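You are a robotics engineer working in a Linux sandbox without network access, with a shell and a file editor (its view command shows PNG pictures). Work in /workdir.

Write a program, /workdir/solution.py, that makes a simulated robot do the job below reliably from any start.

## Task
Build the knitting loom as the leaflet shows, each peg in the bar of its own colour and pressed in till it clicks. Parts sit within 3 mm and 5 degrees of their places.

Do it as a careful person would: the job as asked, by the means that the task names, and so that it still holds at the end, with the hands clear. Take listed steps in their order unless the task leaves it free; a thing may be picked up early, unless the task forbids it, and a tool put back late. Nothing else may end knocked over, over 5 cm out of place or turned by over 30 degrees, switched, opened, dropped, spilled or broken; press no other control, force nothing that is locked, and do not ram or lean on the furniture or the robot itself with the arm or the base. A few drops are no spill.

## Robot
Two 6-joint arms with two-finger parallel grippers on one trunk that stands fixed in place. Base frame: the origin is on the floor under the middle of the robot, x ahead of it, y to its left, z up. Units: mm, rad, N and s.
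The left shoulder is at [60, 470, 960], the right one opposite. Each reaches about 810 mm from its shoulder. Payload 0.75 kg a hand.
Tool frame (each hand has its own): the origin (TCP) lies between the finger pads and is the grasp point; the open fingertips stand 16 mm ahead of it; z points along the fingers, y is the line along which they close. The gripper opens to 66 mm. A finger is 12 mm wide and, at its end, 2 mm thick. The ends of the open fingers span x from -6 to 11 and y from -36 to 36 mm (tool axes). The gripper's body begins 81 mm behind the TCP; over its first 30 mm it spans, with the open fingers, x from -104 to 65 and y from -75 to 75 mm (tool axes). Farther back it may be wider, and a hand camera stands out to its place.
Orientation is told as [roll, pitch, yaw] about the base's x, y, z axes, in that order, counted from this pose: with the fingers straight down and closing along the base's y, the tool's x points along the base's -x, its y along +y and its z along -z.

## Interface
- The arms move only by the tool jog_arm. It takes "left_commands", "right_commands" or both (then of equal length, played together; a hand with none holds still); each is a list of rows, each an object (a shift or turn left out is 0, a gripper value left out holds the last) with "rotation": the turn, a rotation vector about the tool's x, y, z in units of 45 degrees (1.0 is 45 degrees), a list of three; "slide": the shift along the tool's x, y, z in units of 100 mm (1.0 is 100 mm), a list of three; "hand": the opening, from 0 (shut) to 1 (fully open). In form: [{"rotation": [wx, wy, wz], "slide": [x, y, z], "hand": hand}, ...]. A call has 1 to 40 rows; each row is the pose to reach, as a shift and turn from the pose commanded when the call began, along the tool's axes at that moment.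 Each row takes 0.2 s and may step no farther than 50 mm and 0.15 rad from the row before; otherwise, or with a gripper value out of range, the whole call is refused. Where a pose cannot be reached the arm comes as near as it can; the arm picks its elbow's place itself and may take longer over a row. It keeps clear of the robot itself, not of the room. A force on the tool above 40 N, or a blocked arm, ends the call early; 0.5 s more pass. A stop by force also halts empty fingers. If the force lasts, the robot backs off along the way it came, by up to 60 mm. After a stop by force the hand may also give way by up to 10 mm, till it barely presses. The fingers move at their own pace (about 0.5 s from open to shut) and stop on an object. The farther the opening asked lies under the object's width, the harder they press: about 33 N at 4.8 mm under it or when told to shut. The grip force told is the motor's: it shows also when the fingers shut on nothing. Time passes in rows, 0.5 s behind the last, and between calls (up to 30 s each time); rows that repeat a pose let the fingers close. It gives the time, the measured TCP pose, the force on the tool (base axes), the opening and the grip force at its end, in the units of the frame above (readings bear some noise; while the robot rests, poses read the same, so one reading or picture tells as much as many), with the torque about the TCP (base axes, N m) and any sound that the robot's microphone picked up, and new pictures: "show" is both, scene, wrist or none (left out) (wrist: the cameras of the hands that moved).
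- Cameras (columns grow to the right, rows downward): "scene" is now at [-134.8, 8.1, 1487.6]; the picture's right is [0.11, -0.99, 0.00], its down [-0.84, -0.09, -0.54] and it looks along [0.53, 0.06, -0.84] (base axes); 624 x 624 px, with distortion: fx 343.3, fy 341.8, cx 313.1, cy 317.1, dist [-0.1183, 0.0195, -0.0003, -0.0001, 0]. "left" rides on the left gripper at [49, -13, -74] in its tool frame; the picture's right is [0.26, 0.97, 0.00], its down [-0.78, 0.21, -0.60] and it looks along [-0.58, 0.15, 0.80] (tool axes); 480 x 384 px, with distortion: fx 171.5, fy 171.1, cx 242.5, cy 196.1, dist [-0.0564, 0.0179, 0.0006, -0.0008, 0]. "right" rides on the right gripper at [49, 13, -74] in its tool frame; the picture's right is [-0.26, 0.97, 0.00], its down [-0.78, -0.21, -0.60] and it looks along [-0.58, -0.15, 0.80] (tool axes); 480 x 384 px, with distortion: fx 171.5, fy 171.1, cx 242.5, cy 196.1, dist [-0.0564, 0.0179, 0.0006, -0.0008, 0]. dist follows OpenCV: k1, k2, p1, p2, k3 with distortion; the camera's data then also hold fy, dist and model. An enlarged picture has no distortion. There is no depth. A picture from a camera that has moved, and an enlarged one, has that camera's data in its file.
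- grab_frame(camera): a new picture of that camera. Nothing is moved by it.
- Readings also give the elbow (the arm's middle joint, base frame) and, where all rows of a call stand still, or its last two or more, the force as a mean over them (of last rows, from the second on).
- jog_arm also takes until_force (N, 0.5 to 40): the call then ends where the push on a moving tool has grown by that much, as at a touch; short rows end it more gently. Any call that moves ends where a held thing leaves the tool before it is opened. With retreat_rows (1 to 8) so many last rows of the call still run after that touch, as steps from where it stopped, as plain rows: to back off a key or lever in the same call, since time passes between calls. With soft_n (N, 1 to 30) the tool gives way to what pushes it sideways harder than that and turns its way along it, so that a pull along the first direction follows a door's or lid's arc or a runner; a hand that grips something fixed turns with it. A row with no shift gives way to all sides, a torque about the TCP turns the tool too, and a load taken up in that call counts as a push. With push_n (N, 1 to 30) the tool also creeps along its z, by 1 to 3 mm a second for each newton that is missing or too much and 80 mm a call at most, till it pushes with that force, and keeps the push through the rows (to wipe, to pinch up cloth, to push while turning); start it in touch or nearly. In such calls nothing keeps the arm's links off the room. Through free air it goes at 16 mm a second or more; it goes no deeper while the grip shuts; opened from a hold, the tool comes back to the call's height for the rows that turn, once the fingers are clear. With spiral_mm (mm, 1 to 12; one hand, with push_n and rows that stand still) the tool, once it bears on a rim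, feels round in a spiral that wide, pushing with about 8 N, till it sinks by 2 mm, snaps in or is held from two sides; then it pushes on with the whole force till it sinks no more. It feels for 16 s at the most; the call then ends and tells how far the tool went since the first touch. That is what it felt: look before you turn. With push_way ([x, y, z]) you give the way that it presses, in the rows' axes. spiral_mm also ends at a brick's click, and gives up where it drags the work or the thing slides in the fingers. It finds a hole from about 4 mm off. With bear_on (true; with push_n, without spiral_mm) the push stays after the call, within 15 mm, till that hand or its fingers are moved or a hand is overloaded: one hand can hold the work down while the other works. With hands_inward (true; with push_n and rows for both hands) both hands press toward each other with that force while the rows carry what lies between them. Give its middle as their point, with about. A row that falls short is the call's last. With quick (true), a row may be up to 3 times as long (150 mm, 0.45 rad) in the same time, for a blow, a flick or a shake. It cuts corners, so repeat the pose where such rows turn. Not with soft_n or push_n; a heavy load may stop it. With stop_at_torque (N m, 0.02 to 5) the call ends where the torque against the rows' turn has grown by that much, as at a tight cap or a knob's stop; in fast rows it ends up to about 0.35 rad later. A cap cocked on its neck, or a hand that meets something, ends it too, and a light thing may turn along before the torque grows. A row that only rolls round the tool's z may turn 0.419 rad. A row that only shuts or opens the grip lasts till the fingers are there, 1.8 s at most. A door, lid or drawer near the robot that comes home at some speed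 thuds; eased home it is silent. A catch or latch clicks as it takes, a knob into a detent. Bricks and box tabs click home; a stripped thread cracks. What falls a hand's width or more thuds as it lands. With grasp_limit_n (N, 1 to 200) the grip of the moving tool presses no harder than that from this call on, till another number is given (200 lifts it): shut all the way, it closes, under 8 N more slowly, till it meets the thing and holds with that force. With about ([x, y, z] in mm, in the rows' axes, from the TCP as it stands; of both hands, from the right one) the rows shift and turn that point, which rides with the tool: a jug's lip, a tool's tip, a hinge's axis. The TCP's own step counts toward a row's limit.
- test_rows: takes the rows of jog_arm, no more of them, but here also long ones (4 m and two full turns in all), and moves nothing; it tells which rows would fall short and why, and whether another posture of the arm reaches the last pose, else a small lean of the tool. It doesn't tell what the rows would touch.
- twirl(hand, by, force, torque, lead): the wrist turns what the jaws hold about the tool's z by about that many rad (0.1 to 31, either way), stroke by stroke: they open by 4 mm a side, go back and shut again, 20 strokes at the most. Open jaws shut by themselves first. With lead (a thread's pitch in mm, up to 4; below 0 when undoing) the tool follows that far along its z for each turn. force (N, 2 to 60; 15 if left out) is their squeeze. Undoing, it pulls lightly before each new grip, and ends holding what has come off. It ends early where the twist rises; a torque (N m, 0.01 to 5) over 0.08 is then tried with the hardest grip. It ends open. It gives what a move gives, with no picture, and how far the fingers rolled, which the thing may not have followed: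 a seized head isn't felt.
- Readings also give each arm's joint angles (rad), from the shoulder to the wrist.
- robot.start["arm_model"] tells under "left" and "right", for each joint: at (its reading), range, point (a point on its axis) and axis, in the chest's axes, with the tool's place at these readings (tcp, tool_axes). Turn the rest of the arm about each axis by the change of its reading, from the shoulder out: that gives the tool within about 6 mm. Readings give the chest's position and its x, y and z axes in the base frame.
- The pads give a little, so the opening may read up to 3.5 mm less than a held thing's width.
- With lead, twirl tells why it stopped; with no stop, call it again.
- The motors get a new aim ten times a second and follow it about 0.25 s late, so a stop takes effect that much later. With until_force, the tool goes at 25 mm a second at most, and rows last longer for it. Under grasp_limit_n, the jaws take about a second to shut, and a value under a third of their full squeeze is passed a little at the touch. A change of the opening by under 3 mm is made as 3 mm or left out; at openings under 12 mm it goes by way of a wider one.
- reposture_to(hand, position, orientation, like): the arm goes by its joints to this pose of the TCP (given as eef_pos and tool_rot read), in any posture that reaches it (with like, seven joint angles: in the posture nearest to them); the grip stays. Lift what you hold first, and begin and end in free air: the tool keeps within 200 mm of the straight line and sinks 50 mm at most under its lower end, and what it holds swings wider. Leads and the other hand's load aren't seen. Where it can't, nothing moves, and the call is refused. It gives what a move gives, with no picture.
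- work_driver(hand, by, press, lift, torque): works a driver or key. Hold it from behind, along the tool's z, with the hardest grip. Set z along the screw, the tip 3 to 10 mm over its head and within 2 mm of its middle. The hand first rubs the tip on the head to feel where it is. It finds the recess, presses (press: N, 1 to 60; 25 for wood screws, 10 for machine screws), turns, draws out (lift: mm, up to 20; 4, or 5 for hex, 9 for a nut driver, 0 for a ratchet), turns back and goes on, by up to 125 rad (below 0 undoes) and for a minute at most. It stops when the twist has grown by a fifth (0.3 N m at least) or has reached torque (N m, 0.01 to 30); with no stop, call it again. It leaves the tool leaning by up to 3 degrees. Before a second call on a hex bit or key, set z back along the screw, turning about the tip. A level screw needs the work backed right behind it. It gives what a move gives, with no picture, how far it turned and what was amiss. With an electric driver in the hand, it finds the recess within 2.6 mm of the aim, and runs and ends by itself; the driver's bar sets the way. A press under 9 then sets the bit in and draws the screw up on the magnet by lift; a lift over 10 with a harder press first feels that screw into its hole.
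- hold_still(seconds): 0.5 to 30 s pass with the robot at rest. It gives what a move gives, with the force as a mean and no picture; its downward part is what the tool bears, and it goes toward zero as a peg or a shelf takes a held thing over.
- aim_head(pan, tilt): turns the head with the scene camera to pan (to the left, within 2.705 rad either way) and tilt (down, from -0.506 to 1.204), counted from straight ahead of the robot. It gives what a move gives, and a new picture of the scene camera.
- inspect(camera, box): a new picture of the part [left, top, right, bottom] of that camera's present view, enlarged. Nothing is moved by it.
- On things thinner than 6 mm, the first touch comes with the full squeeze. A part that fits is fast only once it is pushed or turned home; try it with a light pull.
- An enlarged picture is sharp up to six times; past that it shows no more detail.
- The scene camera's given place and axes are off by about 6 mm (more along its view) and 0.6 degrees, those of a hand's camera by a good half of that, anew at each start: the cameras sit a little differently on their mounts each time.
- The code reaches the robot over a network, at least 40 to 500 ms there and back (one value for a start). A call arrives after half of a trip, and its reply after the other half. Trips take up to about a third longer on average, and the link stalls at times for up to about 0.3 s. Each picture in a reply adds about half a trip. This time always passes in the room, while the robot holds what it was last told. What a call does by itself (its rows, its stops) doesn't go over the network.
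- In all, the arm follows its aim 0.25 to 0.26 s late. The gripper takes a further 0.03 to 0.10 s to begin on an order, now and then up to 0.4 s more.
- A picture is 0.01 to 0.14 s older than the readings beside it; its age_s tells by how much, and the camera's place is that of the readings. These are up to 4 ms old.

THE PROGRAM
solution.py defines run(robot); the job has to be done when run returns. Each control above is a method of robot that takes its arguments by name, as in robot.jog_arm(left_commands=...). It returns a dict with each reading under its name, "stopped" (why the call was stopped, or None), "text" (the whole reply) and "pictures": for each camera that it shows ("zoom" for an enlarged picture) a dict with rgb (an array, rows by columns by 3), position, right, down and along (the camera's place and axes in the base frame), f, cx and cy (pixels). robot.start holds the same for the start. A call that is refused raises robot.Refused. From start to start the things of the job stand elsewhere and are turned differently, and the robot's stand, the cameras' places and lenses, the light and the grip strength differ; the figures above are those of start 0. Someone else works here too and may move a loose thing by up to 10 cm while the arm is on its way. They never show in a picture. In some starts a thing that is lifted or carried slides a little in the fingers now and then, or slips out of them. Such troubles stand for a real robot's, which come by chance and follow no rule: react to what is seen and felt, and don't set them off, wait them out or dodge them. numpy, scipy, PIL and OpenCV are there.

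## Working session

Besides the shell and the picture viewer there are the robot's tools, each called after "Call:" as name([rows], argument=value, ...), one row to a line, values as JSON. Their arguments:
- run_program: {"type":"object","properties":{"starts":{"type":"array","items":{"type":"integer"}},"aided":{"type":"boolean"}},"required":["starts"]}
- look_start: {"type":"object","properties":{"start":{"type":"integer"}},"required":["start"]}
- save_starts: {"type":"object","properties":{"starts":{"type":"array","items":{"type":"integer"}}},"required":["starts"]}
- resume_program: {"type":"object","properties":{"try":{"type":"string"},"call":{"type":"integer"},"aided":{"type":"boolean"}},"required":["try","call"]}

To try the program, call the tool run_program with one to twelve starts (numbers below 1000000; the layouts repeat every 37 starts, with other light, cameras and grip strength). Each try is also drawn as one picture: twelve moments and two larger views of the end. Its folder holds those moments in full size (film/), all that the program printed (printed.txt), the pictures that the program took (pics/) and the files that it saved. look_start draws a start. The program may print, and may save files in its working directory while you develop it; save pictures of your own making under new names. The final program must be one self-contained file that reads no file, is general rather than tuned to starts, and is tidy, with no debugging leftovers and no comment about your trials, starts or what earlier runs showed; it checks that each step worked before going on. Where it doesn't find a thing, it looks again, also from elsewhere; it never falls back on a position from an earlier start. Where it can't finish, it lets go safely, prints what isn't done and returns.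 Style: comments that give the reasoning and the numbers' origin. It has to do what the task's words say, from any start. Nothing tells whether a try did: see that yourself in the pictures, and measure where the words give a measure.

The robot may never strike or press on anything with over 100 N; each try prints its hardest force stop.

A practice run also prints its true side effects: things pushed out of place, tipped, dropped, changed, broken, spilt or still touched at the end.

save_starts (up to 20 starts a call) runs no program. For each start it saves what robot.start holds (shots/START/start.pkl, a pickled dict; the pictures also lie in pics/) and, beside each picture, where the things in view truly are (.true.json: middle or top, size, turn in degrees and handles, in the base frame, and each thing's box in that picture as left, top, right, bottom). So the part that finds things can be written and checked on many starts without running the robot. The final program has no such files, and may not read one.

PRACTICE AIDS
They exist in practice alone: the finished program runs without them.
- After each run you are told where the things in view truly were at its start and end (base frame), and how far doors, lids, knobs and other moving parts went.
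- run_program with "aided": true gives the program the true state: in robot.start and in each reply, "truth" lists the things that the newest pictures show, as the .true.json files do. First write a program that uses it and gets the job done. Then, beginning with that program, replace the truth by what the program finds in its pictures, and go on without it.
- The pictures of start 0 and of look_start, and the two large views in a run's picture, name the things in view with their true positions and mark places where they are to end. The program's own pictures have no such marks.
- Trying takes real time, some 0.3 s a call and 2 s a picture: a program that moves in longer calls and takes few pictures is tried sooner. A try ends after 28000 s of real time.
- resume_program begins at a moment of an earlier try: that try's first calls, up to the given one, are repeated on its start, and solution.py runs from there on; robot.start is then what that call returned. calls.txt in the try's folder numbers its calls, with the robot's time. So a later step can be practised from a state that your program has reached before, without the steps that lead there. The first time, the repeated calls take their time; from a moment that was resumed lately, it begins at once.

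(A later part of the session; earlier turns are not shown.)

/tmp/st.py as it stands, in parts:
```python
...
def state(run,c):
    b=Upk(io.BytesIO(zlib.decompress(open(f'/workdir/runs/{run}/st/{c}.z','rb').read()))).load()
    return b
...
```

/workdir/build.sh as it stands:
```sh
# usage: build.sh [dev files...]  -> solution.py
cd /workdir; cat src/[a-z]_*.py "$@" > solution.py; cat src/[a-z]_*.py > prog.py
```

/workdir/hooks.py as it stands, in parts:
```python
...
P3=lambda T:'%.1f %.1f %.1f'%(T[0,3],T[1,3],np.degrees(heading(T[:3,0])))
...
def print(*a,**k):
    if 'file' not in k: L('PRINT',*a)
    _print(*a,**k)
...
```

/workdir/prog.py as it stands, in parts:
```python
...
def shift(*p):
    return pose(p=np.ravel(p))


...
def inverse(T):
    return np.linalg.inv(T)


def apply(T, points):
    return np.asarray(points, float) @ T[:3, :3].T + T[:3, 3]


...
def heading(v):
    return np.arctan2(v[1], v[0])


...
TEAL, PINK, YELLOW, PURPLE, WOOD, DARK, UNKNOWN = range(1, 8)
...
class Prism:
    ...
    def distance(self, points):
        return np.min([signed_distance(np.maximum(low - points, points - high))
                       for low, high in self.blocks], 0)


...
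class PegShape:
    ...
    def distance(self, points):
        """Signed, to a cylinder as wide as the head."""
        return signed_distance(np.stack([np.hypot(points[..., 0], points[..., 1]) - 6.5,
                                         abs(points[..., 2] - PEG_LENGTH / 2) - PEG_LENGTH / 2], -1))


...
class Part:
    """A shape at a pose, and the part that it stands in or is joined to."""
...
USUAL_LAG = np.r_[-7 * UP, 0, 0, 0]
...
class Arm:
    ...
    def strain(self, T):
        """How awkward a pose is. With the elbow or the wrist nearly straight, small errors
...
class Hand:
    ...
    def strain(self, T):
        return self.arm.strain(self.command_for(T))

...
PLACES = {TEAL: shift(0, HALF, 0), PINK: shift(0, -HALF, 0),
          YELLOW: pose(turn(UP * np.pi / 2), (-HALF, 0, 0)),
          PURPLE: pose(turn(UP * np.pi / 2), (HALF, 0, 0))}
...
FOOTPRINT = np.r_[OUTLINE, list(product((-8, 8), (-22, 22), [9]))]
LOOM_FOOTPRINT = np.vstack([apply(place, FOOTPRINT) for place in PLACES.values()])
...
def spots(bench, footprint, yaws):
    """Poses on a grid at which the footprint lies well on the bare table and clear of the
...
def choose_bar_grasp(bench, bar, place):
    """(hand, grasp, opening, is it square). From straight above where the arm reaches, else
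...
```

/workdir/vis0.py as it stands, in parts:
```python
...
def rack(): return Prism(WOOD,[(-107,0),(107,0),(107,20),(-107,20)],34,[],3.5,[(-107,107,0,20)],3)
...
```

```bash
cd /workdir; cat src/e_bench.py; cat /tmp/sim.py; cat /tmp/st.py
```

```text
# ---------------------------------------------------------------- what lies where

# Search reaches in pixels, and the spread of the camera's pose (mm, rad), by how much is known.
FIRST_LOOK = (26, 18, 12, 8, 4, 2), 12.0, 0.06
AFTER_TRAVEL = (20, 12, 8, 4, 2), 5.0, 0.025
CLOSE_LOOK = (12, 7, 4, 2), 1.5, 0.006
OUT_OF_SIGHT = flat(-2000, 0, 0)    # the pose of what has yet to be found
WORK_PLACE = (460, 70), 290         # middle and radius of what the two arms reach of the table


class Head:
    """The scene camera, aimed at the work place."""
    held = None

    def __init__(self, robot):
        self.robot, self.error, self.pan = robot, np.zeros(6), None
        self.reading = shift(450, 50, TABLE)    # its errors are reckoned about this point

    @property
    def pose(self):
        return nudged(self.reading, self.error)

    def aim(self, pan):
        if pan != self.pan:
            self.wide = View(self.robot.aim_head(pan=pan, tilt=0.9)["pictures"]["scene"])
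            self.gain, self.pan = white_balance(self.wide), pan

    def look(self, points):
        reply = self.robot.inspect(camera="scene", box=box_around(self.wide, points))
        view = View(reply["pictures"]["zoom"], self.gain)
        view.T = self.pose @ inverse(self.reading) @ view.T
        return view


class Bench:
    """The parts as last seen, kept up to date from every picture."""

    def __init__(self):
        self.bars, self.rack, self.pegs, self.hands = {}, None, [], []
        self.table, self.left = None, None      # the map of the table, and its last usable y
        self.lookout = None                     # where the head's camera is
        self.doubt, self.dice = 0.0, np.random.default_rng(0)

    @property
    def parts(self):
        return [part for part in (*self.bars.values(), self.rack, *self.pegs) if part]

    def standing(self):
        return [part for part in self.parts if all(part is not hand.held for hand in self.hands)]

    def group(self, root):
        return [root] + [part for part in self.standing() if part.root is root and part is not root]

    def shows(self, part):
        """The rack and the loom are judged together with all that belongs to them."""
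        return shows(*self.group(part))

    def free(self, host):
        """The holes of a bar or of the rack in which no peg stands, as poses in its frame."""
        pegs = [peg for peg in self.standing() if peg in self.pegs]
        return [socket for socket in (SLOTS if host is self.rack else SOCKETS)
                if all(peg.distance(apply(host.T @ socket, 20 * UP)) > 0 for peg in pegs)]

    def whim(self):
        """After a trouble, a random cost makes the next plan differ from the one that failed."""
        return self.doubt * self.dice.random()

    def match(self, eye, view, focus, look):
        """Fits the camera and the parts to a picture. Nothing is changed unless all parts in
        focus are found. A hand sees other things too coarsely to update them."""
        reaches, distance, angle = look
        world, standing, spread = Part(None, np.eye(4)), self.standing(), np.repeat([distance, angle], 3)
        by_hand = isinstance(eye, Hand)
        if by_hand:
            near = {part.root for part in standing
                    if part in focus or np.hypot(*(part.middle - eye.pose[:3, 3])[:2]) < 100}
            standing = [part for part in standing if part.root in near]
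            spread *= 1.0 if any(part in focus for part in standing) else 0.05
        freedoms = [Freedom([world] + standing, spread, shift(eye.pose[:3, 3]))]
        roots = [part for part in standing if not part.host]
        for root in roots:
            play = [2, 2, 3, 0.08, 0.08, 0.05] if root.perched else [2, 2, 0, 0, 0, 0.025]
            freedoms.append(Freedom(self.group(root), play, shift(root.middle)))
        for part in standing:
            if part in self.pegs and part.host and (part in focus or not by_hand and part.host is not self.rack):
                freedoms.append(Freedom([part], [0.4, 0.4, 1.5, 0.02, 0.02, 0]))
            elif part in self.bars.values() and len(self.group(part.root)) > 1:
                play = [0.4, 0.4, 0, 0, 0, 0.006]       # of a bar in its notches
                freedoms.append(Freedom([part] + [p for p in self.pegs if p.host is part], play))
        parts = list(standing)
        if eye.held:
            # Between the pads a part can slide and swivel, but hardly move across them.
            eye.held.T = eye.pose @ eye.grip
            parts.append(eye.held)
            give = np.array([1, 0.3, 1, 0.003, 0.04, 0.015]) * distance ** 0.5
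            freedoms.append(Freedom([eye.held], give, eye.pose @ shift(PAD)))
        before = {part: part.T for part in parts}
        fit(view, parts, freedoms, reaches, [eye.fingers()] if by_hand else [])
        back = inverse(world.T)
        found = all(self.shows(part) for part in focus)
        updated = [part.root for part in focus] if by_hand else [root for root in roots if self.shows(root)]
        for part in parts:
            part.T = back @ part.T if found and part.root in updated else before[part]
        if found:
            eye.error, view.T = difference(back @ eye.pose, eye.reading), back @ view.T
            if eye.held:
                eye.grip = inverse(eye.pose) @ eye.held.T
        return found

    def locate(self, hand):
        """At first a hand may be 25 mm and 5 degrees off its reading. Of several guesses the
        one is kept with which most of the scene fits, so that a moved thing is outvoted."""
        view, (reaches, distance, angle) = hand.look(), FIRST_LOOK
        screens, best = [hand.fingers()], (80, None)
        if hand.held:
            screens.append(Part(hand.held.shape, hand.pose @ hand.grip))
        for x, y in product((0, -16, 16), repeat=2):
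            world, parts = Part(None, np.eye(4)), [copy(part) for part in self.standing()]
            for part in [world] + parts:
                part.T = shift(x, y, 0) @ part.T
            fit(view, parts, [Freedom([world] + parts, np.repeat([distance, angle], 3),
                                      shift(hand.pose[:3, 3]))], reaches, screens)
            score = sum(seen(part) * support(part) for part in parts if shows(part))
            if score > best[0]:
                best = score, difference(inverse(world.T) @ hand.pose, hand.reading)
        if best[1] is None:
            raise Trouble("the hand's camera knows nothing that it sees")
        hand.error, hand.located = best[1], True

    def seek(self, view, root):
        """Searches the head's picture for a thing that is not where it was, and moves it there."""
        members, back = self.group(root), inverse(root.T)
        if root is self.rack:
            slots = [(back @ peg.T)[:2, 3] for peg in members[1:]]
            layers = [([WOOD, *NAMES], TABLE + RACK_HEIGHT, rectangle(RACK_LENGTH, RACK_WIDTH), 8)]
            layers += [(list(NAMES), TABLE + 48, discs(slots, 6), 4)] if slots else []
        else:
            layers = [([bar.colour], TABLE + 10, rectangle(BAR_LENGTH, BAR_WIDTH, back @ bar.T), 8)
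                      for bar in members if bar not in self.pegs]
        size = BAR_LENGTH if len(members) == 1 and root is not self.rack else 240
        offsets, best = [back @ part.T for part in members], (0.0, [part.T for part in members])
        for T in search(view, layers, size, *WORK_PLACE, heading(root.T[:3, 0]))[:3]:
            for part, offset in zip(members, offsets):
                part.T = T @ offset
            fit(view, members, [Freedom(members, [8, 8, 3, 0.03, 0.03, 0.1])], (12, 8, 4, 2))
            if shows(*members) and support(*members) > best[0]:
                level = flat(*root.T[:2, 3], heading(root.T[:3, 0]))
                best = support(*members), [level @ offset for offset in offsets]
        for part, T in zip(members, best[1]):
            part.T = T
        if root.perched and best[0]:
            root.T, root.perched = self.perch(root, root.T, 60 * root.T[:3, 0], 5.4)
        return best[0] > 0

    def gap(self, part, points):
        return min(other.distance(points).min() for other in self.standing() if other is not part)

    def perch(self, part, T, half, thickness):
        """A fallen part that seems to lie in another lies on it, nearer along the line of
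        sight. Gives that pose, and whether it is another than T."""
        middle = apply(T, part.shape.centre)
        spine, sight = middle + np.outer(np.linspace(-1, 1, 21), half), self.lookout - middle
        for height in range(0, 60, 2):
            lift = sight * height / sight[2]
            if self.gap(part, spine + lift) > thickness:
                break
        return shift(lift) @ T, height > 0

    def lookalikes(self, peg, T):
        """(pose, perched, host) for each rest of a loose peg that the head may take for T:
        upright on its pin, flat either way round, or leaning on something."""
        middle = apply(T, peg.shape.centre)
        sight = (self.lookout - middle) / (self.lookout - middle)[2]
        level = unit(T[:3, 2] - sight * T[2, 2])
        rising = unit(sight - level * (sight @ level))
        slopes = np.r_[0.02, 0.3, 0.65, 1.0, -0.3, -0.65, -1.0]
        for axis in [UP] + [way * level * np.cos(a) + rising * np.sin(a) for a in slopes for way in (1, -1)]:
            height = max(5.6, 5 * np.hypot(*axis[:2]) + abs(axis[2]) * PEG_LENGTH / 2)
            T, lifted = self.perch(peg, peg_at(middle + sight * (TABLE + height - middle[2]), axis),
                                   20 * axis, 3.5)
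            leaning = 0.05 < abs(axis[2]) < 1
            if not leaning or self.gap(peg, apply(T, np.outer((5, 15, 25, 35, 45), UP))) < 11:
                yield T, lifted or leaning, None

    def fit_peg(self, view, peg, guesses, reaches, screens=()):
        """Moves the peg to that one of the guesses with which most of its outline fits."""
        screens = [part for part in self.standing() if part is not peg] + list(screens)
        best = 0.0, peg.T, peg.perched, peg.host
        for peg.T, perched, host in list(guesses):
            play = ([0.4, 0.4, 3, 0.02, 0.02, 0] if host else
                    [4, 4, 3, 0.2, 0.2, 0.1] if perched else [4, 4, 0, 0, 0, 0.1])
            fit(view, [peg], [Freedom([peg], play, shift(peg.middle))], reaches, screens)
            # Its two more freedoms let a perched peg fit a little better than it deserves.
            score = shows(peg) * seen(peg) * support(peg) * (0.9 if perched else 1)
            if score > best[0]:
                best = score, peg_at(peg.middle, peg.T[:3, 2]), perched, host
        score, peg.T, peg.perched, peg.host = best
        return score > 0

    def seek_peg(self, view, peg):
        """A peg that is not where it was has dropped into a free hole, or lies somewhere."""
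        others = [part for part in self.standing() if part is not peg]
        spots = search(view, [([peg.colour], TABLE + 6, rectangle(PEG_LENGTH, 10), 4)], PEG_LENGTH,
                       *WORK_PLACE, known=[part for part in others if part.colour == peg.colour])
        spots = [T for T in spots if self.room_on_table(T[:3, 3]) > 0][:3]
        guesses = [guess for T in spots for guess in self.lookalikes(peg, T @ LYING)]
        guesses += [(host.T @ socket, False, host) for host in others if host not in self.pegs
                    for socket in self.free(host)]
        return self.fit_peg(view, peg, guesses, (7, 4, 2))

    def seek_held(self, hand, view, grips):
        """Tries these poses of the held part in the fingers, and keeps the one that fits."""
        part, best = hand.held, (0.0, hand.grip)
        for grip, look in product(grips, (CLOSE_LOOK, FIRST_LOOK)):
            part.T = hand.pose @ grip
            give = Freedom([part], [4, 0.4, 4, 0.012, 0.15, 0.03], hand.pose @ shift(PAD))
            fit(view, [part], [give], look[0], [hand.fingers()])
            if shows(part) and support(part) > best[0]:
                best = support(part), inverse(hand.pose) @ part.T
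            if best[0] > 0.85:
                break
        hand.grip = best[1]
        part.T = hand.pose @ hand.grip

    def observe(self, hand, focus, close=None, look=AFTER_TRAVEL):
        """Finds the parts in focus, and the one in the hand, in the hand's camera: in an
        enlarged picture about the points close, after a wide one where that is needed."""
        focus = list(focus) + ([hand.held] if hand.held else [])
        if close is not None and self.match(hand, hand.look(close), focus, CLOSE_LOOK):
            return
        view = hand.look()
        if not self.match(hand, view, focus, look):
            if hand.held and not shows(hand.held):
                self.seek_held(hand, view, [about_pads(turn([0, swivel, 0])) @ hand.grip
                                            for swivel in (0, -0.25, 0.25, -0.5, 0.5)])
            if not self.match(hand, view, focus, FIRST_LOOK):
                raise Trouble("cannot make out the " + " and the ".join(
                    part.name for part in focus if not self.shows(part)))
        if close is not None:
            self.match(hand, hand.look(close), focus, CLOSE_LOOK)

    def review(self, head, view):
        """Finds again whatever has been moved or has fallen; False if something is missing."""
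        self.match(head, view, [], AFTER_TRAVEL)
        self.lookout = view.T[:3, 3]
        moved = [part for part in self.standing() if not part.host and not self.shows(part)]
        gone = [peg for peg in self.pegs if peg in self.standing() and peg.host and self.shows(peg.root)
                and seen(peg) > 40 and support(peg) < 0.2]
        found = [(self.seek_peg if part in self.pegs else self.seek)(view, part) for part in moved]
        for peg in gone:
            self.seek_peg(view, peg)
        roots = [part for part in self.standing() if not part.host]
        return not moved + gone or all(found) and self.match(head, view, roots, CLOSE_LOOK)

    def discover(self, view):
        """The first finding of the bars, the rack and the colours of its pegs."""
        self.bars = {colour: Part(bar_shape(colour), OUT_OF_SIGHT) for colour in NAMES}
        self.rack = Part(rack_shape(), OUT_OF_SIGHT)
        self.pegs = [Part(PegShape(), self.rack.T @ slot, self.rack) for slot in SLOTS]
        if not all(self.seek(view, part) for part in self.parts if not part.host):
            return False
        head = np.array([[(x, y, z) for x in (-3, 0, 3) for y in (-3, 0, 3) for z in (36, 42, 47)]])
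        for peg in self.pegs:
            labels = view.labels_at(view.project(apply(peg.T, head)))
            peg.colour = max(NAMES, key=lambda colour: (labels == colour).sum())
        return [sum(peg.colour == colour for peg in self.pegs) for colour in NAMES] == [4, 4, 2, 2]

    def map_table(self, view):
        """How far each spot of the table is from its edge, the leaflet or another toy. Bare
        table has the table's colour and no sharp edges, but for the parts and their shadows."""
        x, y = np.meshgrid(np.arange(150, 800, 4.0), np.arange(-250, 450, 4.0), indexing="ij")
        spots, smooth = np.dstack([x, y, 0 * x + TABLE]), cv2.GaussianBlur(view.image, (0, 0), 1.2)
        slope = cv2.dilate(np.hypot(*np.gradient(smooth.mean(2))), np.ones((5, 5)))
        red, green, blue, slope = cv2.split(cv2.remap(
            np.dstack([smooth, slope]), view.project(spots).astype(np.float32), None, cv2.INTER_LINEAR))
        covered = np.any([hidden_by(part, view.T[:3, 3], spots.reshape(-1, 3)) for part in self.parts], 0)
        from_parts = 4 * cv2.distanceTransform(np.uint8(~covered).reshape(x.shape), cv2.DIST_L2, 5)
        plain = (np.maximum(abs(red - green), abs(blue - 0.87 * green)) < 0.12 * green) & (green > 50)
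        bare = np.uint8((plain | (from_parts < 13)) & ((slope < 5) | (from_parts < 28)))
        patches = cv2.connectedComponents(bare, connectivity=4)[1]
        bare = np.pad(np.uint8(patches == np.bincount(patches[bare > 0]).argmax()), 1)
        _, specks, sizes, _ = cv2.connectedComponentsWithStats(1 - bare)
        bare |= sizes[specks, cv2.CC_STAT_AREA] < 25
        inside, outside = (cv2.distanceTransform(mask, cv2.DIST_L2, 5) for mask in (bare, 1 - bare))
        self.table = 4 * (inside - outside)[1:-1, 1:-1]
        # The leaflet rises on the left; the gripper's body clears it where the bars lie.
        self.left = max(bar.middle[1] for bar in self.bars.values()) + 35

    def room_on_table(self, points):
        cell = np.clip((points[..., :2] - (150, -250)) // 4, 0, np.array(self.table.shape) - 1).astype(int)
        return self.table[cell[..., 0], cell[..., 1]]

    def room(self, points, ignore=()):
        """The least distance of the points from the table, the parts and the leaflet, which
        rises 1.5 mm for each mm behind the left border of the bare table."""
        height, left = points[:, 2] - TABLE, (points[:, 0] > 290) & (points[:, 1] > 100)
        behind = np.maximum(-self.room_on_table(points), 0) * left
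        least = (height - 1.5 * behind - 8 * (behind > 0)).min()
        for part in self.standing():
            near = np.linalg.norm(points - part.middle, axis=1) < part.shape.radius + 10
            if part not in ignore and near.any():
                least = min(least, part.distance(points[near]).min())
        return least

    def height_over(self, start, end, width):
        """The top of whatever stands within width of the straight way from start to end."""
        way = np.linspace(start, end, 20) * (1, 1, 0)
        tops = [part.middle[2] + part.shape.centre[2] + 2 for part in self.standing()
                if part.distance(way + UP * part.middle[2]).min() < width]
        return max(tops, default=TABLE)


exec(open('/tmp/st.py').read())
from multiprocessing import Pool
cv2.setNumThreads(1)
OUTL=np.array([(x,y,9) for x in np.linspace(-66,66,23) for y in(-10,10)],float)
def rooms(B,pts,bar):
    o=[min([p.distance(pts).min() for p in ps if p is not bar]+[99]) for ps in(B.pegs,[B.rack],list(B.bars.values()))]
    return np.array(o)
def one(a):
    run,c,seed=a; rng=np.random.default_rng(seed)
    b=state(run,c); B=b.bench; B.doubt=0
    for p in B.parts: p.__dict__.setdefault('perched',False)
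    if b.holder() or not b.bars_left(): return
    for h in B.hands: h.error=h.error*0; h.lag=USUAL_LAG
    colour=b.bars_left()[0]; bar0=B.bars[colour]
    way=lambda:[o for o in B.bars.values() if o is not bar0 and o.colour not in b.joined and o.distance(apply(b.place_of(colour),FOOTPRINT)).min()<12]
    bar=([bar0]+way())[-1]; T0=bar.T
    for _ in range(200):
        a=rng.uniform(0,7); bar.T=shift(rng.uniform(30,100)*np.array([np.cos(a),np.sin(a),0]))@T0; pts=apply(bar.T,OUTL)
        if rooms(B,pts,bar).min()>7 and B.room_on_table(pts).min()>5: break
    else: return
    s='%s %d %s %s gap %.0f:'%(run[4:],c,bar.name[:4],bar.T[:2,3].round(),rooms(B,pts,bar).min()); worst=np.full(3,99.); t=time.time(); strain=0
    try:
        for n in range(6):
            first=([bar0]+way())[-1]; place=b.place_of(colour) if first is bar0 else None
            r=choose_bar_grasp(B,first,place); hand,grasp,op,square=r
            tool=first.T@grasp; strain=max(strain,hand.strain(tool)); skew=wrap(heading(np.cross(grasp[:3,1],UP)),np.pi); pad=apply(tool,PAD)*(1,1,0); T=first.T
            w=np.full(3,99.)
            for f in np.linspace(0,1,6):
                first.T=shift(pad)@pose(turn(UP*skew*f))@shift(-pad)@T
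                w=np.minimum(w,rooms(B,np.r_[apply(first.T,OUTL),apply(tool,FingerShape(op+(20-op)*f).surface())],first))
            s+=' %s%s k%.2f p%.2f a%.0f o%d %s'%(hand.side[0],'' if square else '*',skew,np.arccos(-grasp[2,2]),apply(grasp,PAD)[0],op,w.round())
            worst=np.minimum(worst,w); hand.held,hand.grip=first,inverse(tool)@first.T
            if square and first is bar0 and not way():
                strain=max(strain,min(hand.strain(place@f@grasp) for f in(np.eye(4),HALF_TURN))); break
            aside=choose_aside(B,hand,b.frame() if b.joined else b.site); flip=bar_landing(B,hand,first,inverse(hand.grip),aside)[1]
            first.T=aside@flip; tool=first.T@inverse(hand.grip); w=rooms(B,np.r_[apply(first.T,OUTL),apply(tool,FINGERS_AT_BAR)],first); worst=np.minimum(worst,w); strain=max(strain,hand.strain(tool))
            s+=' >%s %s st%.0f;'%(aside[:2,3].round(),w.round(),hand.strain(tool)); hand.held=None
        else: s+=' LOOP'
    except Trouble as e: s+=' FAIL '+str(e)
    return s,worst,n,strain,time.time()-t
jobs=[]
for d in sorted(glob.glob('/workdir/runs/03[89]_*')):
    run=os.path.basename(d); jobs+=[(run,c,k+1000*len(jobs)) for c in calls(run)[:6] for k in range(int(sys.argv[1]))]
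R=[r for r in Pool(2).map(one,jobs) if r]; W=np.array([r[1] for r in R])
print(len(R),'peg<2',(W[:,0]<2).sum(),'rack<-1',(W[:,1]<-1).sum(),'bar<-1',(W[:,2]<-1).sum(),'fail',sum('FAIL' in r[0] for r in R),'loop',sum('LOOP' in r[0] for r in R),'strain>12',sum(r[3]>12 for r in R),'steps',np.bincount([r[2] for r in R]),'time %.1f'%max(r[4] for r in R))
bad=[r for r in R if r[1][0]<2 or r[1][1:].min()<-1 or 'FAIL' in r[0] or 'LOOP' in r[0] or r[3]>12]
for r in bad[:int(sys.argv[2])]: print(' '.join(r[0].replace('.]',']').replace('. ',' ').replace('[ ','[').split())[:250])
exec(open('/workdir/prog.py').read()); exec(open('/workdir/dbg.py').read())
import io,zlib,sys
class Refused(Exception): pass
class Upk(pickle.Unpickler):
    def persistent_load(s,k): return None if k in('spy','big') else globals()[k]
def calls(run): return sorted(int(os.path.basename(f)[:-2]) for f in glob.glob(f'/workdir/runs/{run}/st/*.z'))
def state(run,c):
    b=Upk(io.BytesIO(zlib.decompress(open(f'/workdir/runs/{run}/st/{c}.z','rb').read()))).load()
    return b
def states(run):
    S=[]; f=open(f'/workdir/runs/{run}/states.pkl','rb')
    while True:
        try: S.append(pickle.load(f))
        except EOFError: return S
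```

```bash
cd /workdir; sh build.sh dbg.py hooks.py; time python3 /tmp/sim.py 6 10
```

```text
750 peg<2 2 rack<-1 0 bar<-1 0 fail 1 loop 0 strain>12 13 steps [562 175  13] time 5.7
start111 145 purp [690 139] gap 99: l* k0.80 p0.85 a9 o66 [99 99 99] >[508 172] [99 99 5] st0; l k0.00 p0.15 a-1 o32 [99 99 43]
start111 145 purp [696 67] gap 80: FAIL the purple bar is out of reach
start112 127 purp [635 -10] gap 80: r* k-0.80 p0.85 a-24 o66 [-0 1 99] >[484 112] [9 15 1] st4; l k0.00 p0.15 a-1 o32 [76 85 20]
start112 127 purp [660 75] gap 99: l* k0.80 p0.85 a24 o66 [99 99 99] >[508 172] [99 99 74] st0; l k0.00 p0.15 a-1 o32 [99 99 68]
start116 9 yell [313 138] gap 39: l k0.00 p0.00 a0 o32 [94 99 31] >[544 136] [99 99 11] st31; l k0.00 p0.00 a0 o32 [99 99 27]
start116 9 yell [342 72] gap 23: l k0.00 p0.00 a0 o32 [48 48 23] >[544 136] [99 99 11] st31; l k0.00 p0.00 a0 o32 [99 99 27]
start116 9 yell [336 132] gap 22: l k0.00 p0.00 a0 o32 [79 94 10] >[544 136] [99 99 11] st31; l k0.00 p0.00 a0 o32 [99 99 27]
start116 9 yell [351 76] gap 14: l k0.00 p0.00 a0 o32 [48 52 14] >[544 136] [99 99 11] st31; l k0.00 p0.00 a0 o32 [99 99 27]
start116 9 yell [330 113] gap 31: l k0.00 p0.00 a0 o32 [69 88 21] >[544 136] [99 99 11] st31; l k0.00 p0.00 a0 o32 [99 99 27]
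start116 150 purp [685 105] gap 99: l* k0.80 p0.85 a-24 o66 [99 99 99] >[508 172] [99 99 5] st0; l k0.00 p0.00 a0 o32 [99 99 50]
real	3m14.955s
user	5m34.790s
sys	0m4.875s
```

```bash
cd /workdir; cat src/c_vision.py; cat sh.sh summ.sh resume.sh drops.py; cat hooks.py
```

```text
# ---------------------------------------------------------------- vision

# The shares of red, green and blue in each label's colour.
TINTS = np.array([(0.35, 0.35, 0.30), (0.09, 0.46, 0.45), (0.51, 0.21, 0.28), (0.55, 0.41, 0.04),
                  (0.36, 0.16, 0.48), (0.45, 0.33, 0.22), (0.33, 0.33, 0.33), (0.33, 0.33, 0.33)])


def classify(image):
    """A colour label for each pixel; the table's greyish green stays 0."""
    hsv = cv2.cvtColor(cv2.GaussianBlur(image, (0, 0), 0.6) / 255, cv2.COLOR_RGB2HSV)
    hue, saturation, value = cv2.split(hsv)
    chroma = saturation * value
    labels = np.zeros(hue.shape, np.uint8)
    labels[(value < 0.3) & (chroma < 0.13)] = DARK
    # Later rules win. Shade, glare and the light thrown back by the rack all shift a colour.
    for label, low, high, least_saturation, least_chroma in (
            (WOOD, 15, 48, 0.25, 0.12), (WOOD, 48, 72, 0.2, 0.16), (TEAL, 135, 205, 0.3, 0.05),
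            (YELLOW, 41, 70, 0.48, 0.2), (YELLOW, 33, 70, 0.68, 0.1), (PURPLE, 250, 328, 0.35, 0.045),
            (PINK, 328, 368, 0.4, 0.09), (PINK, 310, 368, 0.2, 0.22)):
        labels[((hue - low) % 360 < high - low) & (saturation > least_saturation)
               & (chroma > least_chroma)] = label
    return labels


class View:
    """One picture with its lens; T is the camera's pose, as reported until it is set."""

    def __init__(self, picture, gain=1.0):
        self.image = (picture["rgb"] * gain).astype(np.float32)
        self.light, self.labels = self.image ** 1.7, classify(self.image)
        self.size = np.array(self.labels.shape[::-1])
        self.focal = np.array([picture["f"], picture.get("fy", picture["f"])])
        self.middle = np.array([picture["cx"], picture["cy"]])
        self.distortion = picture.get("dist", np.zeros(5))
        self.T = from_axes([picture["right"], picture["down"], picture["along"]],
                           picture["position"])

    def project(self, points):
        """Pixels of points in the base frame; what is behind the camera lands outside."""
        local = apply(inverse(self.T), points)
        x, y = (local[..., i] / np.maximum(local[..., 2], 1e-3) for i in (0, 1))
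        k1, k2, p1, p2 = self.distortion[:4]
        r2 = np.minimum(x * x + y * y, 4.0)
        k = 1 + k1 * r2 + k2 * r2 * r2
        bent = np.stack([x * k + 2 * p1 * x * y + p2 * (r2 + 2 * x * x),
                         y * k + 2 * p2 * x * y + p1 * (r2 + 2 * y * y)], -1)
        return np.where(local[..., 2:] > 20, bent * self.focal + self.middle, -1e3)

    def labels_at(self, pixels):
        """Outside the picture counts as DARK: hidden, like what is behind the robot."""
        return cv2.remap(self.labels, np.clip(pixels, -1e3, 1e4).astype(np.float32), None,
                         cv2.INTER_NEAREST, borderValue=DARK)


def white_balance(view):
    """Gains that give the table one standard colour, whatever the light and the camera."""
    pixels = view.project(np.array([[(x, y, TABLE) for x in range(290, 680, 15)
                                     for y in range(-90, 220, 15)]]))
    column, row = pixels[view.labels_at(pixels) != DARK].round().astype(int).T
    if len(row) < 50:
        return np.ones(3)
    return np.array([160, 160, 140]) / np.median(view.image[row, column], 0)


def hidden_by(part, eye, points):
    centre, rays = apply(part.T, part.shape.centre) - eye, unit(points - eye)
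    near = centre @ centre - (rays @ centre) ** 2 < part.shape.radius ** 2
    hidden = np.zeros(len(points), bool)
    if near.any():
        back = inverse(part.T)
        hidden[near] = part.shape.blocks_sight(apply(back, eye), apply(back, points[near]))
    return hidden


def edge_strength(shades, rim, faint):
    """Shadows change the light and not the hue, so hue weighs more; a hole is only darker."""
    change = shades[:, 11:-9] - shades[:, 9:-11]
    grey = change.mean(2)
    strength = np.sqrt(((change - grey[..., None]) ** 2).sum(2) + 0.3 * grey ** 2)
    strength[rim], strength[faint] = 1.7 * np.maximum(-grey[rim], 0), 1.7 * abs(grey[faint])
    return strength


def find_edges(view, parts, screens, reach):
    """Seeks each visible point of the parts' outlines up to reach pixels across the outline.

    Gives the part's index, the point in its frame, the pixel found, the normal in the
    picture, whether an edge was found and whether it is a hole's. Screens only hide things."""
    eye, rows = view.T[:3, 3], []
    for i, part in enumerate(parts):
        edge = part.shape.outline(apply(inverse(part.T), eye))
        R = part.T[:3, :3]
        rows.append(np.c_[edge[:, :3], apply(part.T, edge[:, :3]), edge[:, 3:6] @ R.T,
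                          edge[:, 6:9] @ R.T, edge[:, 9], np.full((len(edge), 2), (i, part.colour))])
    rows = np.vstack(rows)
    pixel = view.project(rows[:, 3:6])
    rows = rows[((pixel > 3) & (pixel < view.size - 4)).all(1) & ((rows[:, 12] == 0) | (reach <= 4))]
    local, point, tangent, out = np.split(rows[:, :12], 4, 1)
    rim, index, colour = rows[:, 12] > 0, *rows[:, 13:].T.astype(int)
    side = unit(np.cross(point - eye, tangent))
    side *= np.sign(dot(side, out))[:, None]
    # Against a thing of the same colour just behind it, an outline shows faintly or not at all.
    beside = point + side * np.linalg.norm(point - eye, axis=1)[:, None] * 1.5 / view.focal[0]
    keep, faint = colour != UNKNOWN, np.zeros(len(rows), bool)
    for other in list(parts) + list(screens):
        keep[keep] = ~hidden_by(other, eye, point[keep])
        alike = keep & ~rim & (colour == other.colour)
        faint[alike] |= hidden_by(other, eye, eye + 3 * (beside[alike] - eye))
    keep &= ~faint | (reach <= 4) & np.array([isinstance(part.shape, PegShape) for part in parts])[index]
    local, point, tangent, side, rim, faint, index, colour = (
        a[keep] for a in (local, point, tangent, side, rim, faint, index, colour))
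    pixel = view.project(point)
    if not keep.any():
        return index, local, pixel, pixel, rim, rim
    normal = unit(view.project(point + 0.1 * tangent) - pixel)[:, ::-1] * (1, -1)
    normal *= np.sign(dot(normal, view.project(point + 0.1 * side) - pixel))[:, None]

    # Half-pixel samples across the outline, with 5 pixels to spare at both ends.
    offsets = np.arange(-reach - 5, reach + 5.1, 0.5)
    grid = (pixel[:, None] + offsets[:, None] * normal[:, None]).astype(np.float32)
    along = np.float32(normal[:, None, ::-1] * (1, -1))
    shades, light = (np.mean([cv2.remap(image, grid + step * along, None, cv2.INTER_CUBIC,
                                        borderMode=cv2.BORDER_REPLICATE) for step in (-1, 0, 1)], 0)
                     for image in (view.image, view.light))
    labels, offsets = view.labels_at(grid), offsets[10:-10]
    strength = edge_strength(shades, rim, faint)
    own = labels == colour[:, None]
    # A part's glow tints the table beside it, and the rack's glow turns a peg's side grey;
    # still the inner side of a true edge is the nearer to the part's colour.
    away = np.linalg.norm((shades + 10) / (shades + 10).sum(2, keepdims=True) - TINTS[colour, None], axis=2)
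    nearer = away[:, 6:-14] < away[:, 14:-6] - 0.04
    inside = own[:, 7:-13] | own[:, 4:-16] | own[:, :-20]
    inside |= (reach <= 4) & nearer & np.isin(labels[:, 6:-14], (0, DARK))
    outside = (rim | faint)[:, None] | ~own[:, 14:-6] | nearer
    peak = np.zeros_like(inside)
    peak[:, 1:-1] = (strength[:, 1:-1] >= strength[:, :-2]) & (strength[:, 1:-1] > strength[:, 2:])
    score = (inside & outside & peak & (strength > 10)) * strength / (1 + (1.5 * offsets / reach) ** 2)
    # Part of the blur comes before the camera's gamma, which shifts an edge towards its dark
    # side. With a power of 1.7 undone, light and dark parts show their true size.
    exact = edge_strength(light, rim, faint)
    row, found = np.arange(len(score)), score.max(1) > 0
    near = np.clip(score.argmax(1)[:, None] + np.arange(-2, 3), 1, len(offsets) - 2)
    best = near[row, exact[row[:, None], near].argmax(1)]
    before, at, after = (exact[row, best + k] for k in (-1, 0, 1))
    offset = offsets[best] + 0.25 * np.clip((before - after) / np.minimum(before - 2 * at + after, -1e-6), -1, 1)
    offset *= found
    # Deep shade and the robot's black parts tell nothing; and where a finger begins just
    # beyond the edge, it may be the finger's own.
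    keep = found | (colour == DARK) | ~faint & (shades[:, shades.shape[1] // 2 - 2].max(1) > 70)
    stride = 0.1 / dot(normal, view.project(point + 0.1 * side) - pixel)
    for screen in screens:
        keep &= ~hidden_by(screen, eye, point + side * (stride * (offset + 2))[:, None])
    return tuple(a[keep] for a in (index, local, pixel + offset[:, None] * normal, normal, found, rim))


class Freedom:
    """Lets parts move together in a fit: along and about the axes of a frame that rides
    with the first of them, each with the spread that is to be expected (0: not at all)."""

    def __init__(self, members, spread, frame=None):
        self.members, self.spread, self.moved = members, np.array(spread, float), np.zeros(6)
        self.anchor = np.eye(4) if frame is None else inverse(members[0].T) @ frame

    def slopes(self, points, gradients):
        frame = self.members[0].T @ self.anchor
        R, arms = frame[:3, :3], points - frame[:3, 3]
        return np.c_[gradients @ R, np.cross(arms, gradients) @ R] * self.spread

    def move(self, step):
        self.moved += step
        frame, step = self.members[0].T @ self.anchor, step * self.spread
        change = frame @ pose(turn(step[3:]), step[:3]) @ inverse(frame)
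        for member in self.members:
            member.T = change @ member.T


def fit(view, parts, freedoms, reaches, screens=()):
    """Moves the parts till their outlines lie on the picture's edges, from coarse to fine."""
    for reach in reaches:
        index, local, pixel, normal, found, rim = find_edges(view, parts, screens, reach)
        member = [np.array([part in freedom.members for part in parts])[index, None]
                  for freedom in freedoms]
        for softening in (2.0, 1.4, 1.0, None):
            T = np.array([part.T for part in parts])[index]
            points = np.einsum("nij,nj->ni", T[:, :3, :3], local) + T[:, :3, 3]
            shown = view.project(points)
            miss = dot(shown - pixel, normal)
            if softening is None:
                break
            gradients = np.stack([dot(view.project(points + 0.01 * axis) - shown, normal) * 100
                                  for axis in np.eye(3)], 1)
            J = np.hstack([f.slopes(points, gradients) * m for f, m in zip(freedoms, member)])
            # Far misses are other edges and count little. Neighbouring points err alike,
            # so each is trusted a third as much as its scatter alone would say.
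            scatter = max(0.25, reach / 6) * softening
            weight = found / (1 + (miss / scatter) ** 2) / (3 * scatter) ** 2
            step = -np.linalg.solve(J.T @ (J * weight[:, None]) + np.eye(J.shape[1]),
                                    J.T @ (weight * miss) + np.concatenate([f.moved for f in freedoms]))
            for freedom, piece in zip(freedoms, step.reshape(-1, 6)):
                freedom.move(piece)
    # A point fits within 1 pixel or 0.35 mm. The tally sums the normals' outer products,
    # of the points that should show and of those that fit. Holes count little: three of
    # them still fit a bar that has slid by one hole, and must not outvote its ends.
    fits = found & (abs(miss) < np.maximum(1.0, 0.35 * np.linalg.norm(gradients, axis=1)))
    normal = normal * np.where(rim, 0.4, 1.0)[:, None]
    for i, part in enumerate(parts):
        part.tally = np.array([normal[rows].T @ normal[rows] for rows in (index == i, (index == i) & fits)])


def seen(*parts):
    """How many points of these parts' outlines should have shown in the last fit."""
    return sum(part.tally[0].trace() for part in parts)


def support(*parts):
    """The share of those points that fit. A bar that has slid lengthwise still fits along
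    its sides, so the share is taken in the direction of the picture where it is worst."""
    shown, good = sum(part.tally for part in parts)
    return np.linalg.eigvals(np.linalg.solve(shown + np.eye(2), good + 0.5 * np.eye(2))).real.min()


def shows(*parts):
    """In its place a part has 0.5 to 1, by blur and shade; out of it, 0.2 or less."""
    return seen(*parts) >= 20 and support(*parts) > 0.4


def rectangle(length, width, T=np.eye(4)):
    def beyond(u, v):
        local = apply(inverse(T), np.dstack([u, v, 0 * u]))
        return np.maximum(abs(local[..., 0]) - length / 2, abs(local[..., 1]) - width / 2)
    return beyond


def discs(centres, radius):
    return lambda u, v: np.min([np.hypot(u - x, v - y) for x, y in centres], 0) - radius


def search(view, layers, size, centre, radius, yaw=0.0, known=()):
    """Poses of a thing on the table, within a quarter turn of yaw, the likeliest first.

    Each layer is (colours, height, distance from a figure, gap): laid onto the plane at that
    height, the picture should show the colours in the figure and others from gap beyond
    it, which allows for side faces and camera error. What is hidden, or is one of the known
    parts, counts nothing."""
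    cell = 2.0

    def grid(half):
        steps = np.arange(-(half // cell), half // cell + 1) * cell
        return np.meshgrid(steps, steps)

    (x, y), (u, v) = grid(radius + size / 2), grid(size / 2 + 25)
    yaws = yaw + np.arange(-30, 30) * np.pi / 60
    scores = np.zeros((len(yaws),) + x.shape, np.float32)
    for colours, height, figure, gap in layers:
        plane = np.dstack([x + centre[0], y + centre[1], 0 * x + height])
        labels = view.labels_at(view.project(plane))
        for part in known:
            labels[hidden_by(part, view.T[:3, 3], plane.reshape(-1, 3)).reshape(x.shape)] = DARK
        own = np.isin(labels, colours).astype(np.float32)
        other = (labels != DARK) - own
        for score, a in zip(scores, yaws):
            beyond = figure(u * np.cos(a) + v * np.sin(a), v * np.cos(a) - u * np.sin(a))
            core, ring = beyond < 0, (beyond > gap) & (beyond < gap + 12)
            core, ring = core / core.sum(), ring / ring.sum()
            score += (cv2.filter2D(own, -1, core - ring, borderType=cv2.BORDER_CONSTANT)
                      - 0.5 * cv2.filter2D(other, -1, core, borderType=cv2.BORDER_CONSTANT))
    best, way = scores.max(0), scores.argmax(0)
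    best[np.hypot(x, y) > radius] = 0
    poses = []
    while best.max() > 0.15:
        at = np.unravel_index(best.argmax(), best.shape)
        poses.append(flat(x[at] + centre[0], y[at] + centre[1], yaws[way[at]]))
        best[np.hypot(x - x[at], y - y[at]) < 30] = 0
    return poses


# sh.sh RUN from to : compact log
sed -n "$2,$3p" /workdir/runs/$1/log.txt | grep -v "${X:-choose_socket}" | sed 's/ close z / /; s/\[ *-\?[0-9.]\+ \+-\?[0-9.]\+ \+-\?[0-9.]\+ \+-\?[0-9.]\+ \+-\?[0-9.]\+ \+-\?[0-9.]\+ *\]//; s/^ *//; s/ODD.*grip/grip/; s/  */ /g' | cut -c1-${W:-130}
# one line per start: bar moves and counts
for d in /workdir/runs/$1*; do echo "${d##*_}: $(grep -o '^pick_bar c[0-9]* t[0-9]* [a-z]*\|PRINT Looking\|choose_aside\|choose_bar_grasp r\|False strain' $d/log.txt | sed 's/pick_bar c[0-9]* t[0-9]* //; s/PRINT Looking/!/; s/choose_aside/>/; s/choose_bar_grasp r/(R)/; s/False strain/~/' | tr '\n' ' ' | sed 's/ >/>/g; s/ (R/(R/g; s/ ~/~/g') | pink $(grep 'check_bars \[1[],]' $d/log.txt | awk '{v=$(NF-2); if (v<8 && (v-p>.15||p-v>.15)) printf "%.1f ", v; p=v}')| NO $(grep -c '^ v.* NO ' $d/log.txt) $(tail -1 $d/log.txt)"; done
# resume.sh RUN CALL : builds solution.py that goes on from the state saved at that call
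cd /workdir; f=$(ls runs/$1*/st/$2.z); echo "RESUME=($2,'$(base64 -w0 $f)')" > /tmp/res.py; sh build.sh dbg.py hooks.py /tmp/res.py
_mo=Builder.move_over; CNT={'peg':0,'bar':0}; DROPS={}
def move_over(self,hand,goal,focus,opening=None):
    if not DROPS:
        DROPS['rng']=r=np.random.default_rng(int(abs(sum(SPY[0].start['left_eef_pos']))*10)+SEED)
        DROPS['bar']=[r.integers(1,7)] if r.random()<BARP else []; DROPS['peg']=[r.integers(1,4),r.integers(5,8),r.integers(10,12)][:NPEG]; L('DROPS',DROPS['bar'],DROPS['peg'])
    if hand.held:
        kind='peg' if hand.held in self.bench.pegs else 'bar'; CNT[kind]+=1
        if CNT[kind] in DROPS[kind] and hand.located:
            f=float(np.clip(DROPS['rng'].uniform(-.1,1.1),0,1)); start,end=hand.pose,shift(45*UP)@goal
            safe=self.bench.height_over(start[:3,3],end[:3,3],90)+(45 if kind=='peg' else 25)+12
            mid=nudged(start,difference(end,start)*f)
            hand.travel(*[shift(max(safe-T[2,3],0)*UP)@T for T in(start,mid)]); L('DROP',hand.held.name,'f %.2f'%f,hand.pose[:3,3],'c',SPY[0].n)
            if kind=='peg' and DROPS['rng'].random()<.7: hand.send([hand.command@pose(turn(np.r_[DROPS['rng'].normal(0,.15,2),0]))])
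            hand.set_opening(hand.opening+8); hand.set_opening(0)
    return _mo(self,hand,goal,focus,opening)
Builder.move_over=move_over
SEED,BARP,NPEG=1,0,3
_hl=Builder.holes_left
Builder.holes_left=lambda self,panels=PEG_PANELS:_hl(self,[p for p in panels if p is not PEG_PANELS[2]])

N=[0]; SPY=[None]; _match=Bench.match
def match(self,eye,view,focus,look):
    P=self.parts; pre=dict(parts=[(p.name,p.colour,p.T,P.index(p.host) if p.host else -1) for p in P],focus=[P.index(p) for p in focus],look=look,held=[P.index(h.held) if h.held else -1 for h in self.hands],T=view.T,side=getattr(eye,'side',None),
        eye={k:copy(getattr(eye,k)) for k in('reading','error','camera','opening','grip') if hasattr(eye,k)})
    [setattr(p,'tally',0*p.tally) for p in self.parts]; ok=_match(self,eye,view,focus,look); N[0]+=1
    parts=self.standing()+([eye.held] if eye.held else []); tag={FIRST_LOOK:'FIRST',AFTER_TRAVEL:'wide',CLOSE_LOOK:'close'}.get(look,'other')
    odd=[p for p in self.standing() if p not in self.pegs and seen(p)>=60 and support(p)<.4 and p not in focus]
    f=lambda ps:' '.join('%s %d:%.2f'%(p.name.replace(' ','')[:7]+p.name[-3:-2],seen(*self.group(p)),support(*self.group(p))) for p in ps)
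    L(f' v{N[0]:03d} c{SPY[0].n}',getattr(eye,'side','head')[0],tag,'z' if view.focal[0]>200 else 'w','OK' if ok else 'NO',(eye.error*S6).round(1),f(focus if hasattr(eye,'side') else [p for p in parts if not p.host]),('ODD '+f(odd)) if odd and ok else '',
      ('grip %s %s'%(eye.grip[:3,3].round(1),(eye.grip[:3,2]*57.3).round(0))) if eye.held else '')
    cv2.imwrite(f'v{N[0]:03d}.jpg',overlay(view,parts,[eye.fingers()] if hasattr(eye,'side') else [],1.5 if hasattr(eye,'side') else 1,f'{N[0]} {tag} {ok}'),[1,80])
    pickle.dump(dict(pre=pre,ok=ok,call=SPY[0].n,T=view.T,gain=eye.gain,parts=[(p.name,p.colour,p.T,p in focus,p is eye.held) for p in parts],pose=eye.pose,opening=getattr(eye,'opening',0)),open('states.pkl','ab'))
    return ok
Bench.match=match
def logged(cls,name,show=lambda a,r:''):
    fn=getattr(cls,name) if cls else globals()[name]
    def w(*a,**k):
        if cls is Builder and name not in('miss','check_bars','check_pegs','press_peg'): L(f'{name} c{SPY[0].n} t{SPY[0].clock:.0f}',*[x.name if isinstance(x,Part) else x.side if isinstance(x,Hand) else x for x in a[1:] if isinstance(x,(Part,Hand,tuple))])
        t=time.time(); r=fn(*a,**k); s=show(a,r)
        if s: L('     ',name,s,'(%.1fs)'%(time.time()-t) if time.time()-t>.3 else '')
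        return r
    if cls: setattr(cls,name,w)
    else: globals()[name]=w
P3=lambda T:'%.1f %.1f %.1f'%(T[0,3],T[1,3],np.degrees(heading(T[:3,0])))
for n in('survey','pick_bar','lay','pick_peg','examine','insert','press_peg','give_up'):
    if hasattr(Builder,n): logged(Builder,n)
logged(Builder,'miss',lambda a,r:'%.2f h%.1f a%.1f'%(r[0],r[1],r[2]*57.3)+' F%s w%.1f lag%s'%(a[1].force.round(0),a[1].opening,a[1].lag[:3].round(1)))
logged(Bench,'seek',lambda a,r:f'{a[2].name} {r} {P3(a[2].T)} {seen(a[2]):.0f}:{support(a[2]):.2f}')
logged(Bench,'seek_held',lambda a,r:f'{seen(a[1].held):.0f}:{support(a[1].held):.2f} {a[1].grip[:3,3]} x{a[1].grip[:3,0]*57.3} z{a[1].grip[:3,2]*57.3} w{a[1].opening}')
logged(Hand,'find_fingers',lambda a,r:f'{r} {(a[0].camera-a[0].told_camera)[:3,3]} gain {a[0].gain}')
logged(Bench,'locate',lambda a,r:str((a[1].error*S6).round(1)))
logged(Builder,'check_bars',lambda a,r:f'{a[0].joined} '+' '.join('%.2f'%a[0].off_place(c) for c in PLACES))
logged(Builder,'check_pegs',lambda a,r:' '.join('%.1f/%.2f'%(p.T[2,3]-a[0].seat(h)[2],support(p)) for h,p in a[0].placed().items()))
_print=print
def print(*a,**k):
    if 'file' not in k: L('PRINT',*a)
    _print(*a,**k)
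logged(Hand,'press',lambda a,r:f'{a[2]} {r} F{a[0].force}')
logged(None,'choose_site',lambda a,r:P3(r)); logged(None,'choose_aside',lambda a,r:P3(r))
logged(None,'choose_bar_grasp',lambda a,r:f'{r[0].side} {r[1][:3,3]} z{r[1][:3,2]} y{r[1][:3,1]} {r[2]} {r[3]} strain {r[0].strain(a[1].T@r[1]):.1f}')
logged(None,'choose_peg',lambda a,r:f'{r[0].side} {r[1].T[:2,3]} yaw {r[2][0]:.2f} off {r[2][0]-heading(r[1].T[:3,3]-r[0].arm.shoulder):.2f} tilt {r[2][1]}')
0 and logged(Bench,'seek_peg',lambda a,r:f'{a[2].name} {r} {a[2].middle} axis {a[2].T[:3,2]} host {a[2].host and a[2].host.name} perched {a[2].perched}')
_fp=Bench.fit_peg
def fit_peg(self,view,peg,guesses,reaches,screens=()):
    g=list(guesses); ok=_fp(self,view,peg,g,reaches,screens); N2[0]+=1; S=[p for p in self.standing() if p is not peg]+list(screens); fit(view,[peg],[Freedom([peg],[1e-3]*6)],(2,),S)
    L(f'      fit_peg p{N2[0]} c{SPY[0].n} {len(g)} {peg.name} {ok} {peg.middle} axis {peg.T[:3,2]} host {peg.host and peg.host.name} perched {peg.perched} {seen(peg):.0f}:{support(peg):.2f}',
      'TRUE',sorted([(t['centre'],t['yaw'],t['tilt']) for t in SPY[0].truth or [] if 'peg' in t['name']],key=lambda t:np.linalg.norm(t[0]-peg.middle))[:1])
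    cv2.imwrite(f'p{N2[0]}.jpg',overlay(view,[peg],S,1.5,f'p{N2[0]} {ok}')); return ok
Bench.fit_peg=fit_peg; N2=[0]
logged(None,'choose_pinch',lambda a,r:f'{r[0].side} tilt {tilt_of(inverse(r[1])):.2f} open {r[2]:.0f} z{(a[1].T@r[1])[:3,2]} strain {r[0].strain(a[1].T@r[1]):.1f} effort {effort(a[0],r[0],a[1].T@r[1],a[1]):.1f}')
logged(None,'choose_peg_aside',lambda a,r:f'{r[:3,3]} axis {r[:3,2]}')
logged(None,'choose_socket',lambda a,r:f'{a[1].side} tilt {tilt_of(a[2]):.2f} cost {r[0]:.1f} {None if r[1] is None else r[1][:2,3]}')
logged(None,'notch_offset',lambda a,r:'%.2f'%r)
import io,base64,zlib
class Pk(pickle.Pickler):
    def persistent_id(s,o):
        if isinstance(o,Spy): return 'spy'
        if isinstance(o,type) and o.__name__ in globals() and globals()[o.__name__] is o and o.__module__==Builder.__module__: return o.__name__
        if isinstance(o,np.ndarray) and o.size>150000: return 'big'
class Upk(pickle.Unpickler):
    def persistent_load(s,k): return SPY[0] if k=='spy' else None if k=='big' else globals()[k]
_step=Builder.step
def step(self):
    f=io.BytesIO(); Pk(f,2).dump(self); os.makedirs('st',exist_ok=True); open('st/%d.z'%SPY[0].n,'wb').write(zlib.compress(f.getvalue())); return _step(self)
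Builder.step=step
_run=run
def run(robot):
    import traceback
    SPY[0]=Spy(robot); t=time.time()
    try:
        if 'RESUME' in globals():
            SPY[0].n=RESUME[0]; b=Upk(io.BytesIO(zlib.decompress(base64.b64decode(RESUME[1])))).load(); b.work(RESUME[2:]==(1,)) or b.give_up()
        else: _run(SPY[0])
    except Exception: L(traceback.format_exc()); print(traceback.format_exc().strip().split('\n')[-1][-120:])
    L('END calls',SPY[0].n,'clock',SPY[0].clock,'real %.0f'%(time.time()-t))
```

```bash
cd /workdir; cat > /tmp/b1.py <<'E'
exec(open('/tmp/st.py').read())
run=[os.path.basename(d) for d in glob.glob('/workdir/runs/039_*116')][0]
b=state(run,9); B=b.bench
print(P3 if 0 else '', b.site[:2,3], {c:(bar.T[:2,3].round(),round(heading(bar.T[:3,0]),2)) for c,bar in B.bars.items()}, B.rack.T[:2,3], B.left)
for h in B.hands: h.error=h.error*0; h.lag=USUAL_LAG
bar=B.bars[YELLOW]; bar.T=shift(313-bar.T[0,3],138-bar.T[1,3],0)@bar.T
hand,grasp,op,sq=choose_bar_grasp(B,bar,None); hand.held,hand.grip=bar,inverse(grasp)
bench=B; site=b.site
turns = np.arange(-7, 7) * np.pi / 7
poses, points = spots(bench, FOOTPRINT, heading(bar.T[:3, 0]) + turns)
loom = np.einsum("nji,nkj->nki", poses[:, :3, :3], apply(site, LOOM_FOOTPRINT) - poses[:, None, :3, 3])
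others = [other for other in bench.bars.values() if other is not bar]
others += [Part(bar.shape, site @ place) for place in PLACES.values()]
room = np.min([other.distance(points).min(1) for other in others] + [bar.shape.distance(loom).min(1)], 0)
for i in np.argsort(-room)[:16]: print(poses[i,:2,3], round(heading(poses[i,:3,0]),2), round(room[i],1), round(hand.strain(poses[i]@grasp),1))
print((room>14).sum())
E
python3 /tmp/b1.py; grep -h "choose_aside\|choose_bar_grasp\|choose_site" runs/039_*116/log.txt | cut -c1-150
```

```text
 [352.  64.] {1: (array([440., 144.]), np.float64(0.09)), 2: (array([466.,  37.]), np.float64(-0.16)), 3: (array([308.,  83.]), np.float64(-1.05)), 4: (array([592., 141.]), np.float64(-1.44))} [459.38 -72.88] 179.21073256188743
[628. -56.] -1.95 75.5 inf
[628. -56.] 1.19 75.5 inf
[628. -56.] 1.64 67.8 inf
[628. -56.] -1.5 67.8 inf
[616. -56.] 1.64 66.3 inf
[616. -56.] -1.5 66.3 inf
[628. -44.] 1.19 64.8 inf
[628. -44.] -1.95 64.8 inf
[628. -56.] 2.09 60.2 inf
[628. -56.] -1.05 60.2 inf
[628. -44.] 2.09 57.2 inf
[628. -44.] -1.05 57.2 inf
[628. -44.] 1.64 55.9 inf
[628. -44.] -1.5 55.9 inf
[628. -32.] -1.95 54.8 inf
[628. -32.] 1.19 54.8 inf
154
      choose_site 352.0 64.0 -17.2 (0.7s)
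      choose_bar_grasp left [ 3.  0. 20.] z[ 0.  0. -1.] y[0. 1. 0.] True strain 0.0 
      choose_aside 340.0 172.0 17.2 (0.4s)
      choose_bar_grasp left [ 3.  0. 20.] z[ 0.  0. -1.] y[0. 1. 0.] True strain 0.0 
      choose_bar_grasp left [ 3.  0. 20.] z[ 0.  0. -1.] y[0. 1. 0.] True strain 0.0 
      choose_bar_grasp left [-10.07   0.    21.53] z[ 0.3   0.   -0.96] y[0. 1. 0.] True strain 0.7 
      choose_bar_grasp left [-3.  0. 20.] z[ 0.  0. -1.] y[-0. -1.  0.] True strain 0.2 
      choose_bar_grasp left [-10.78   0.    21.71] z[ 0.43  0.   -0.9 ] y[0. 1. 0.] True strain 2.3 
      choose_bar_grasp left [-10.78   0.    21.71] z[ 0.43  0.   -0.9 ] y[0. 1. 0.] True strain 2.6 
```

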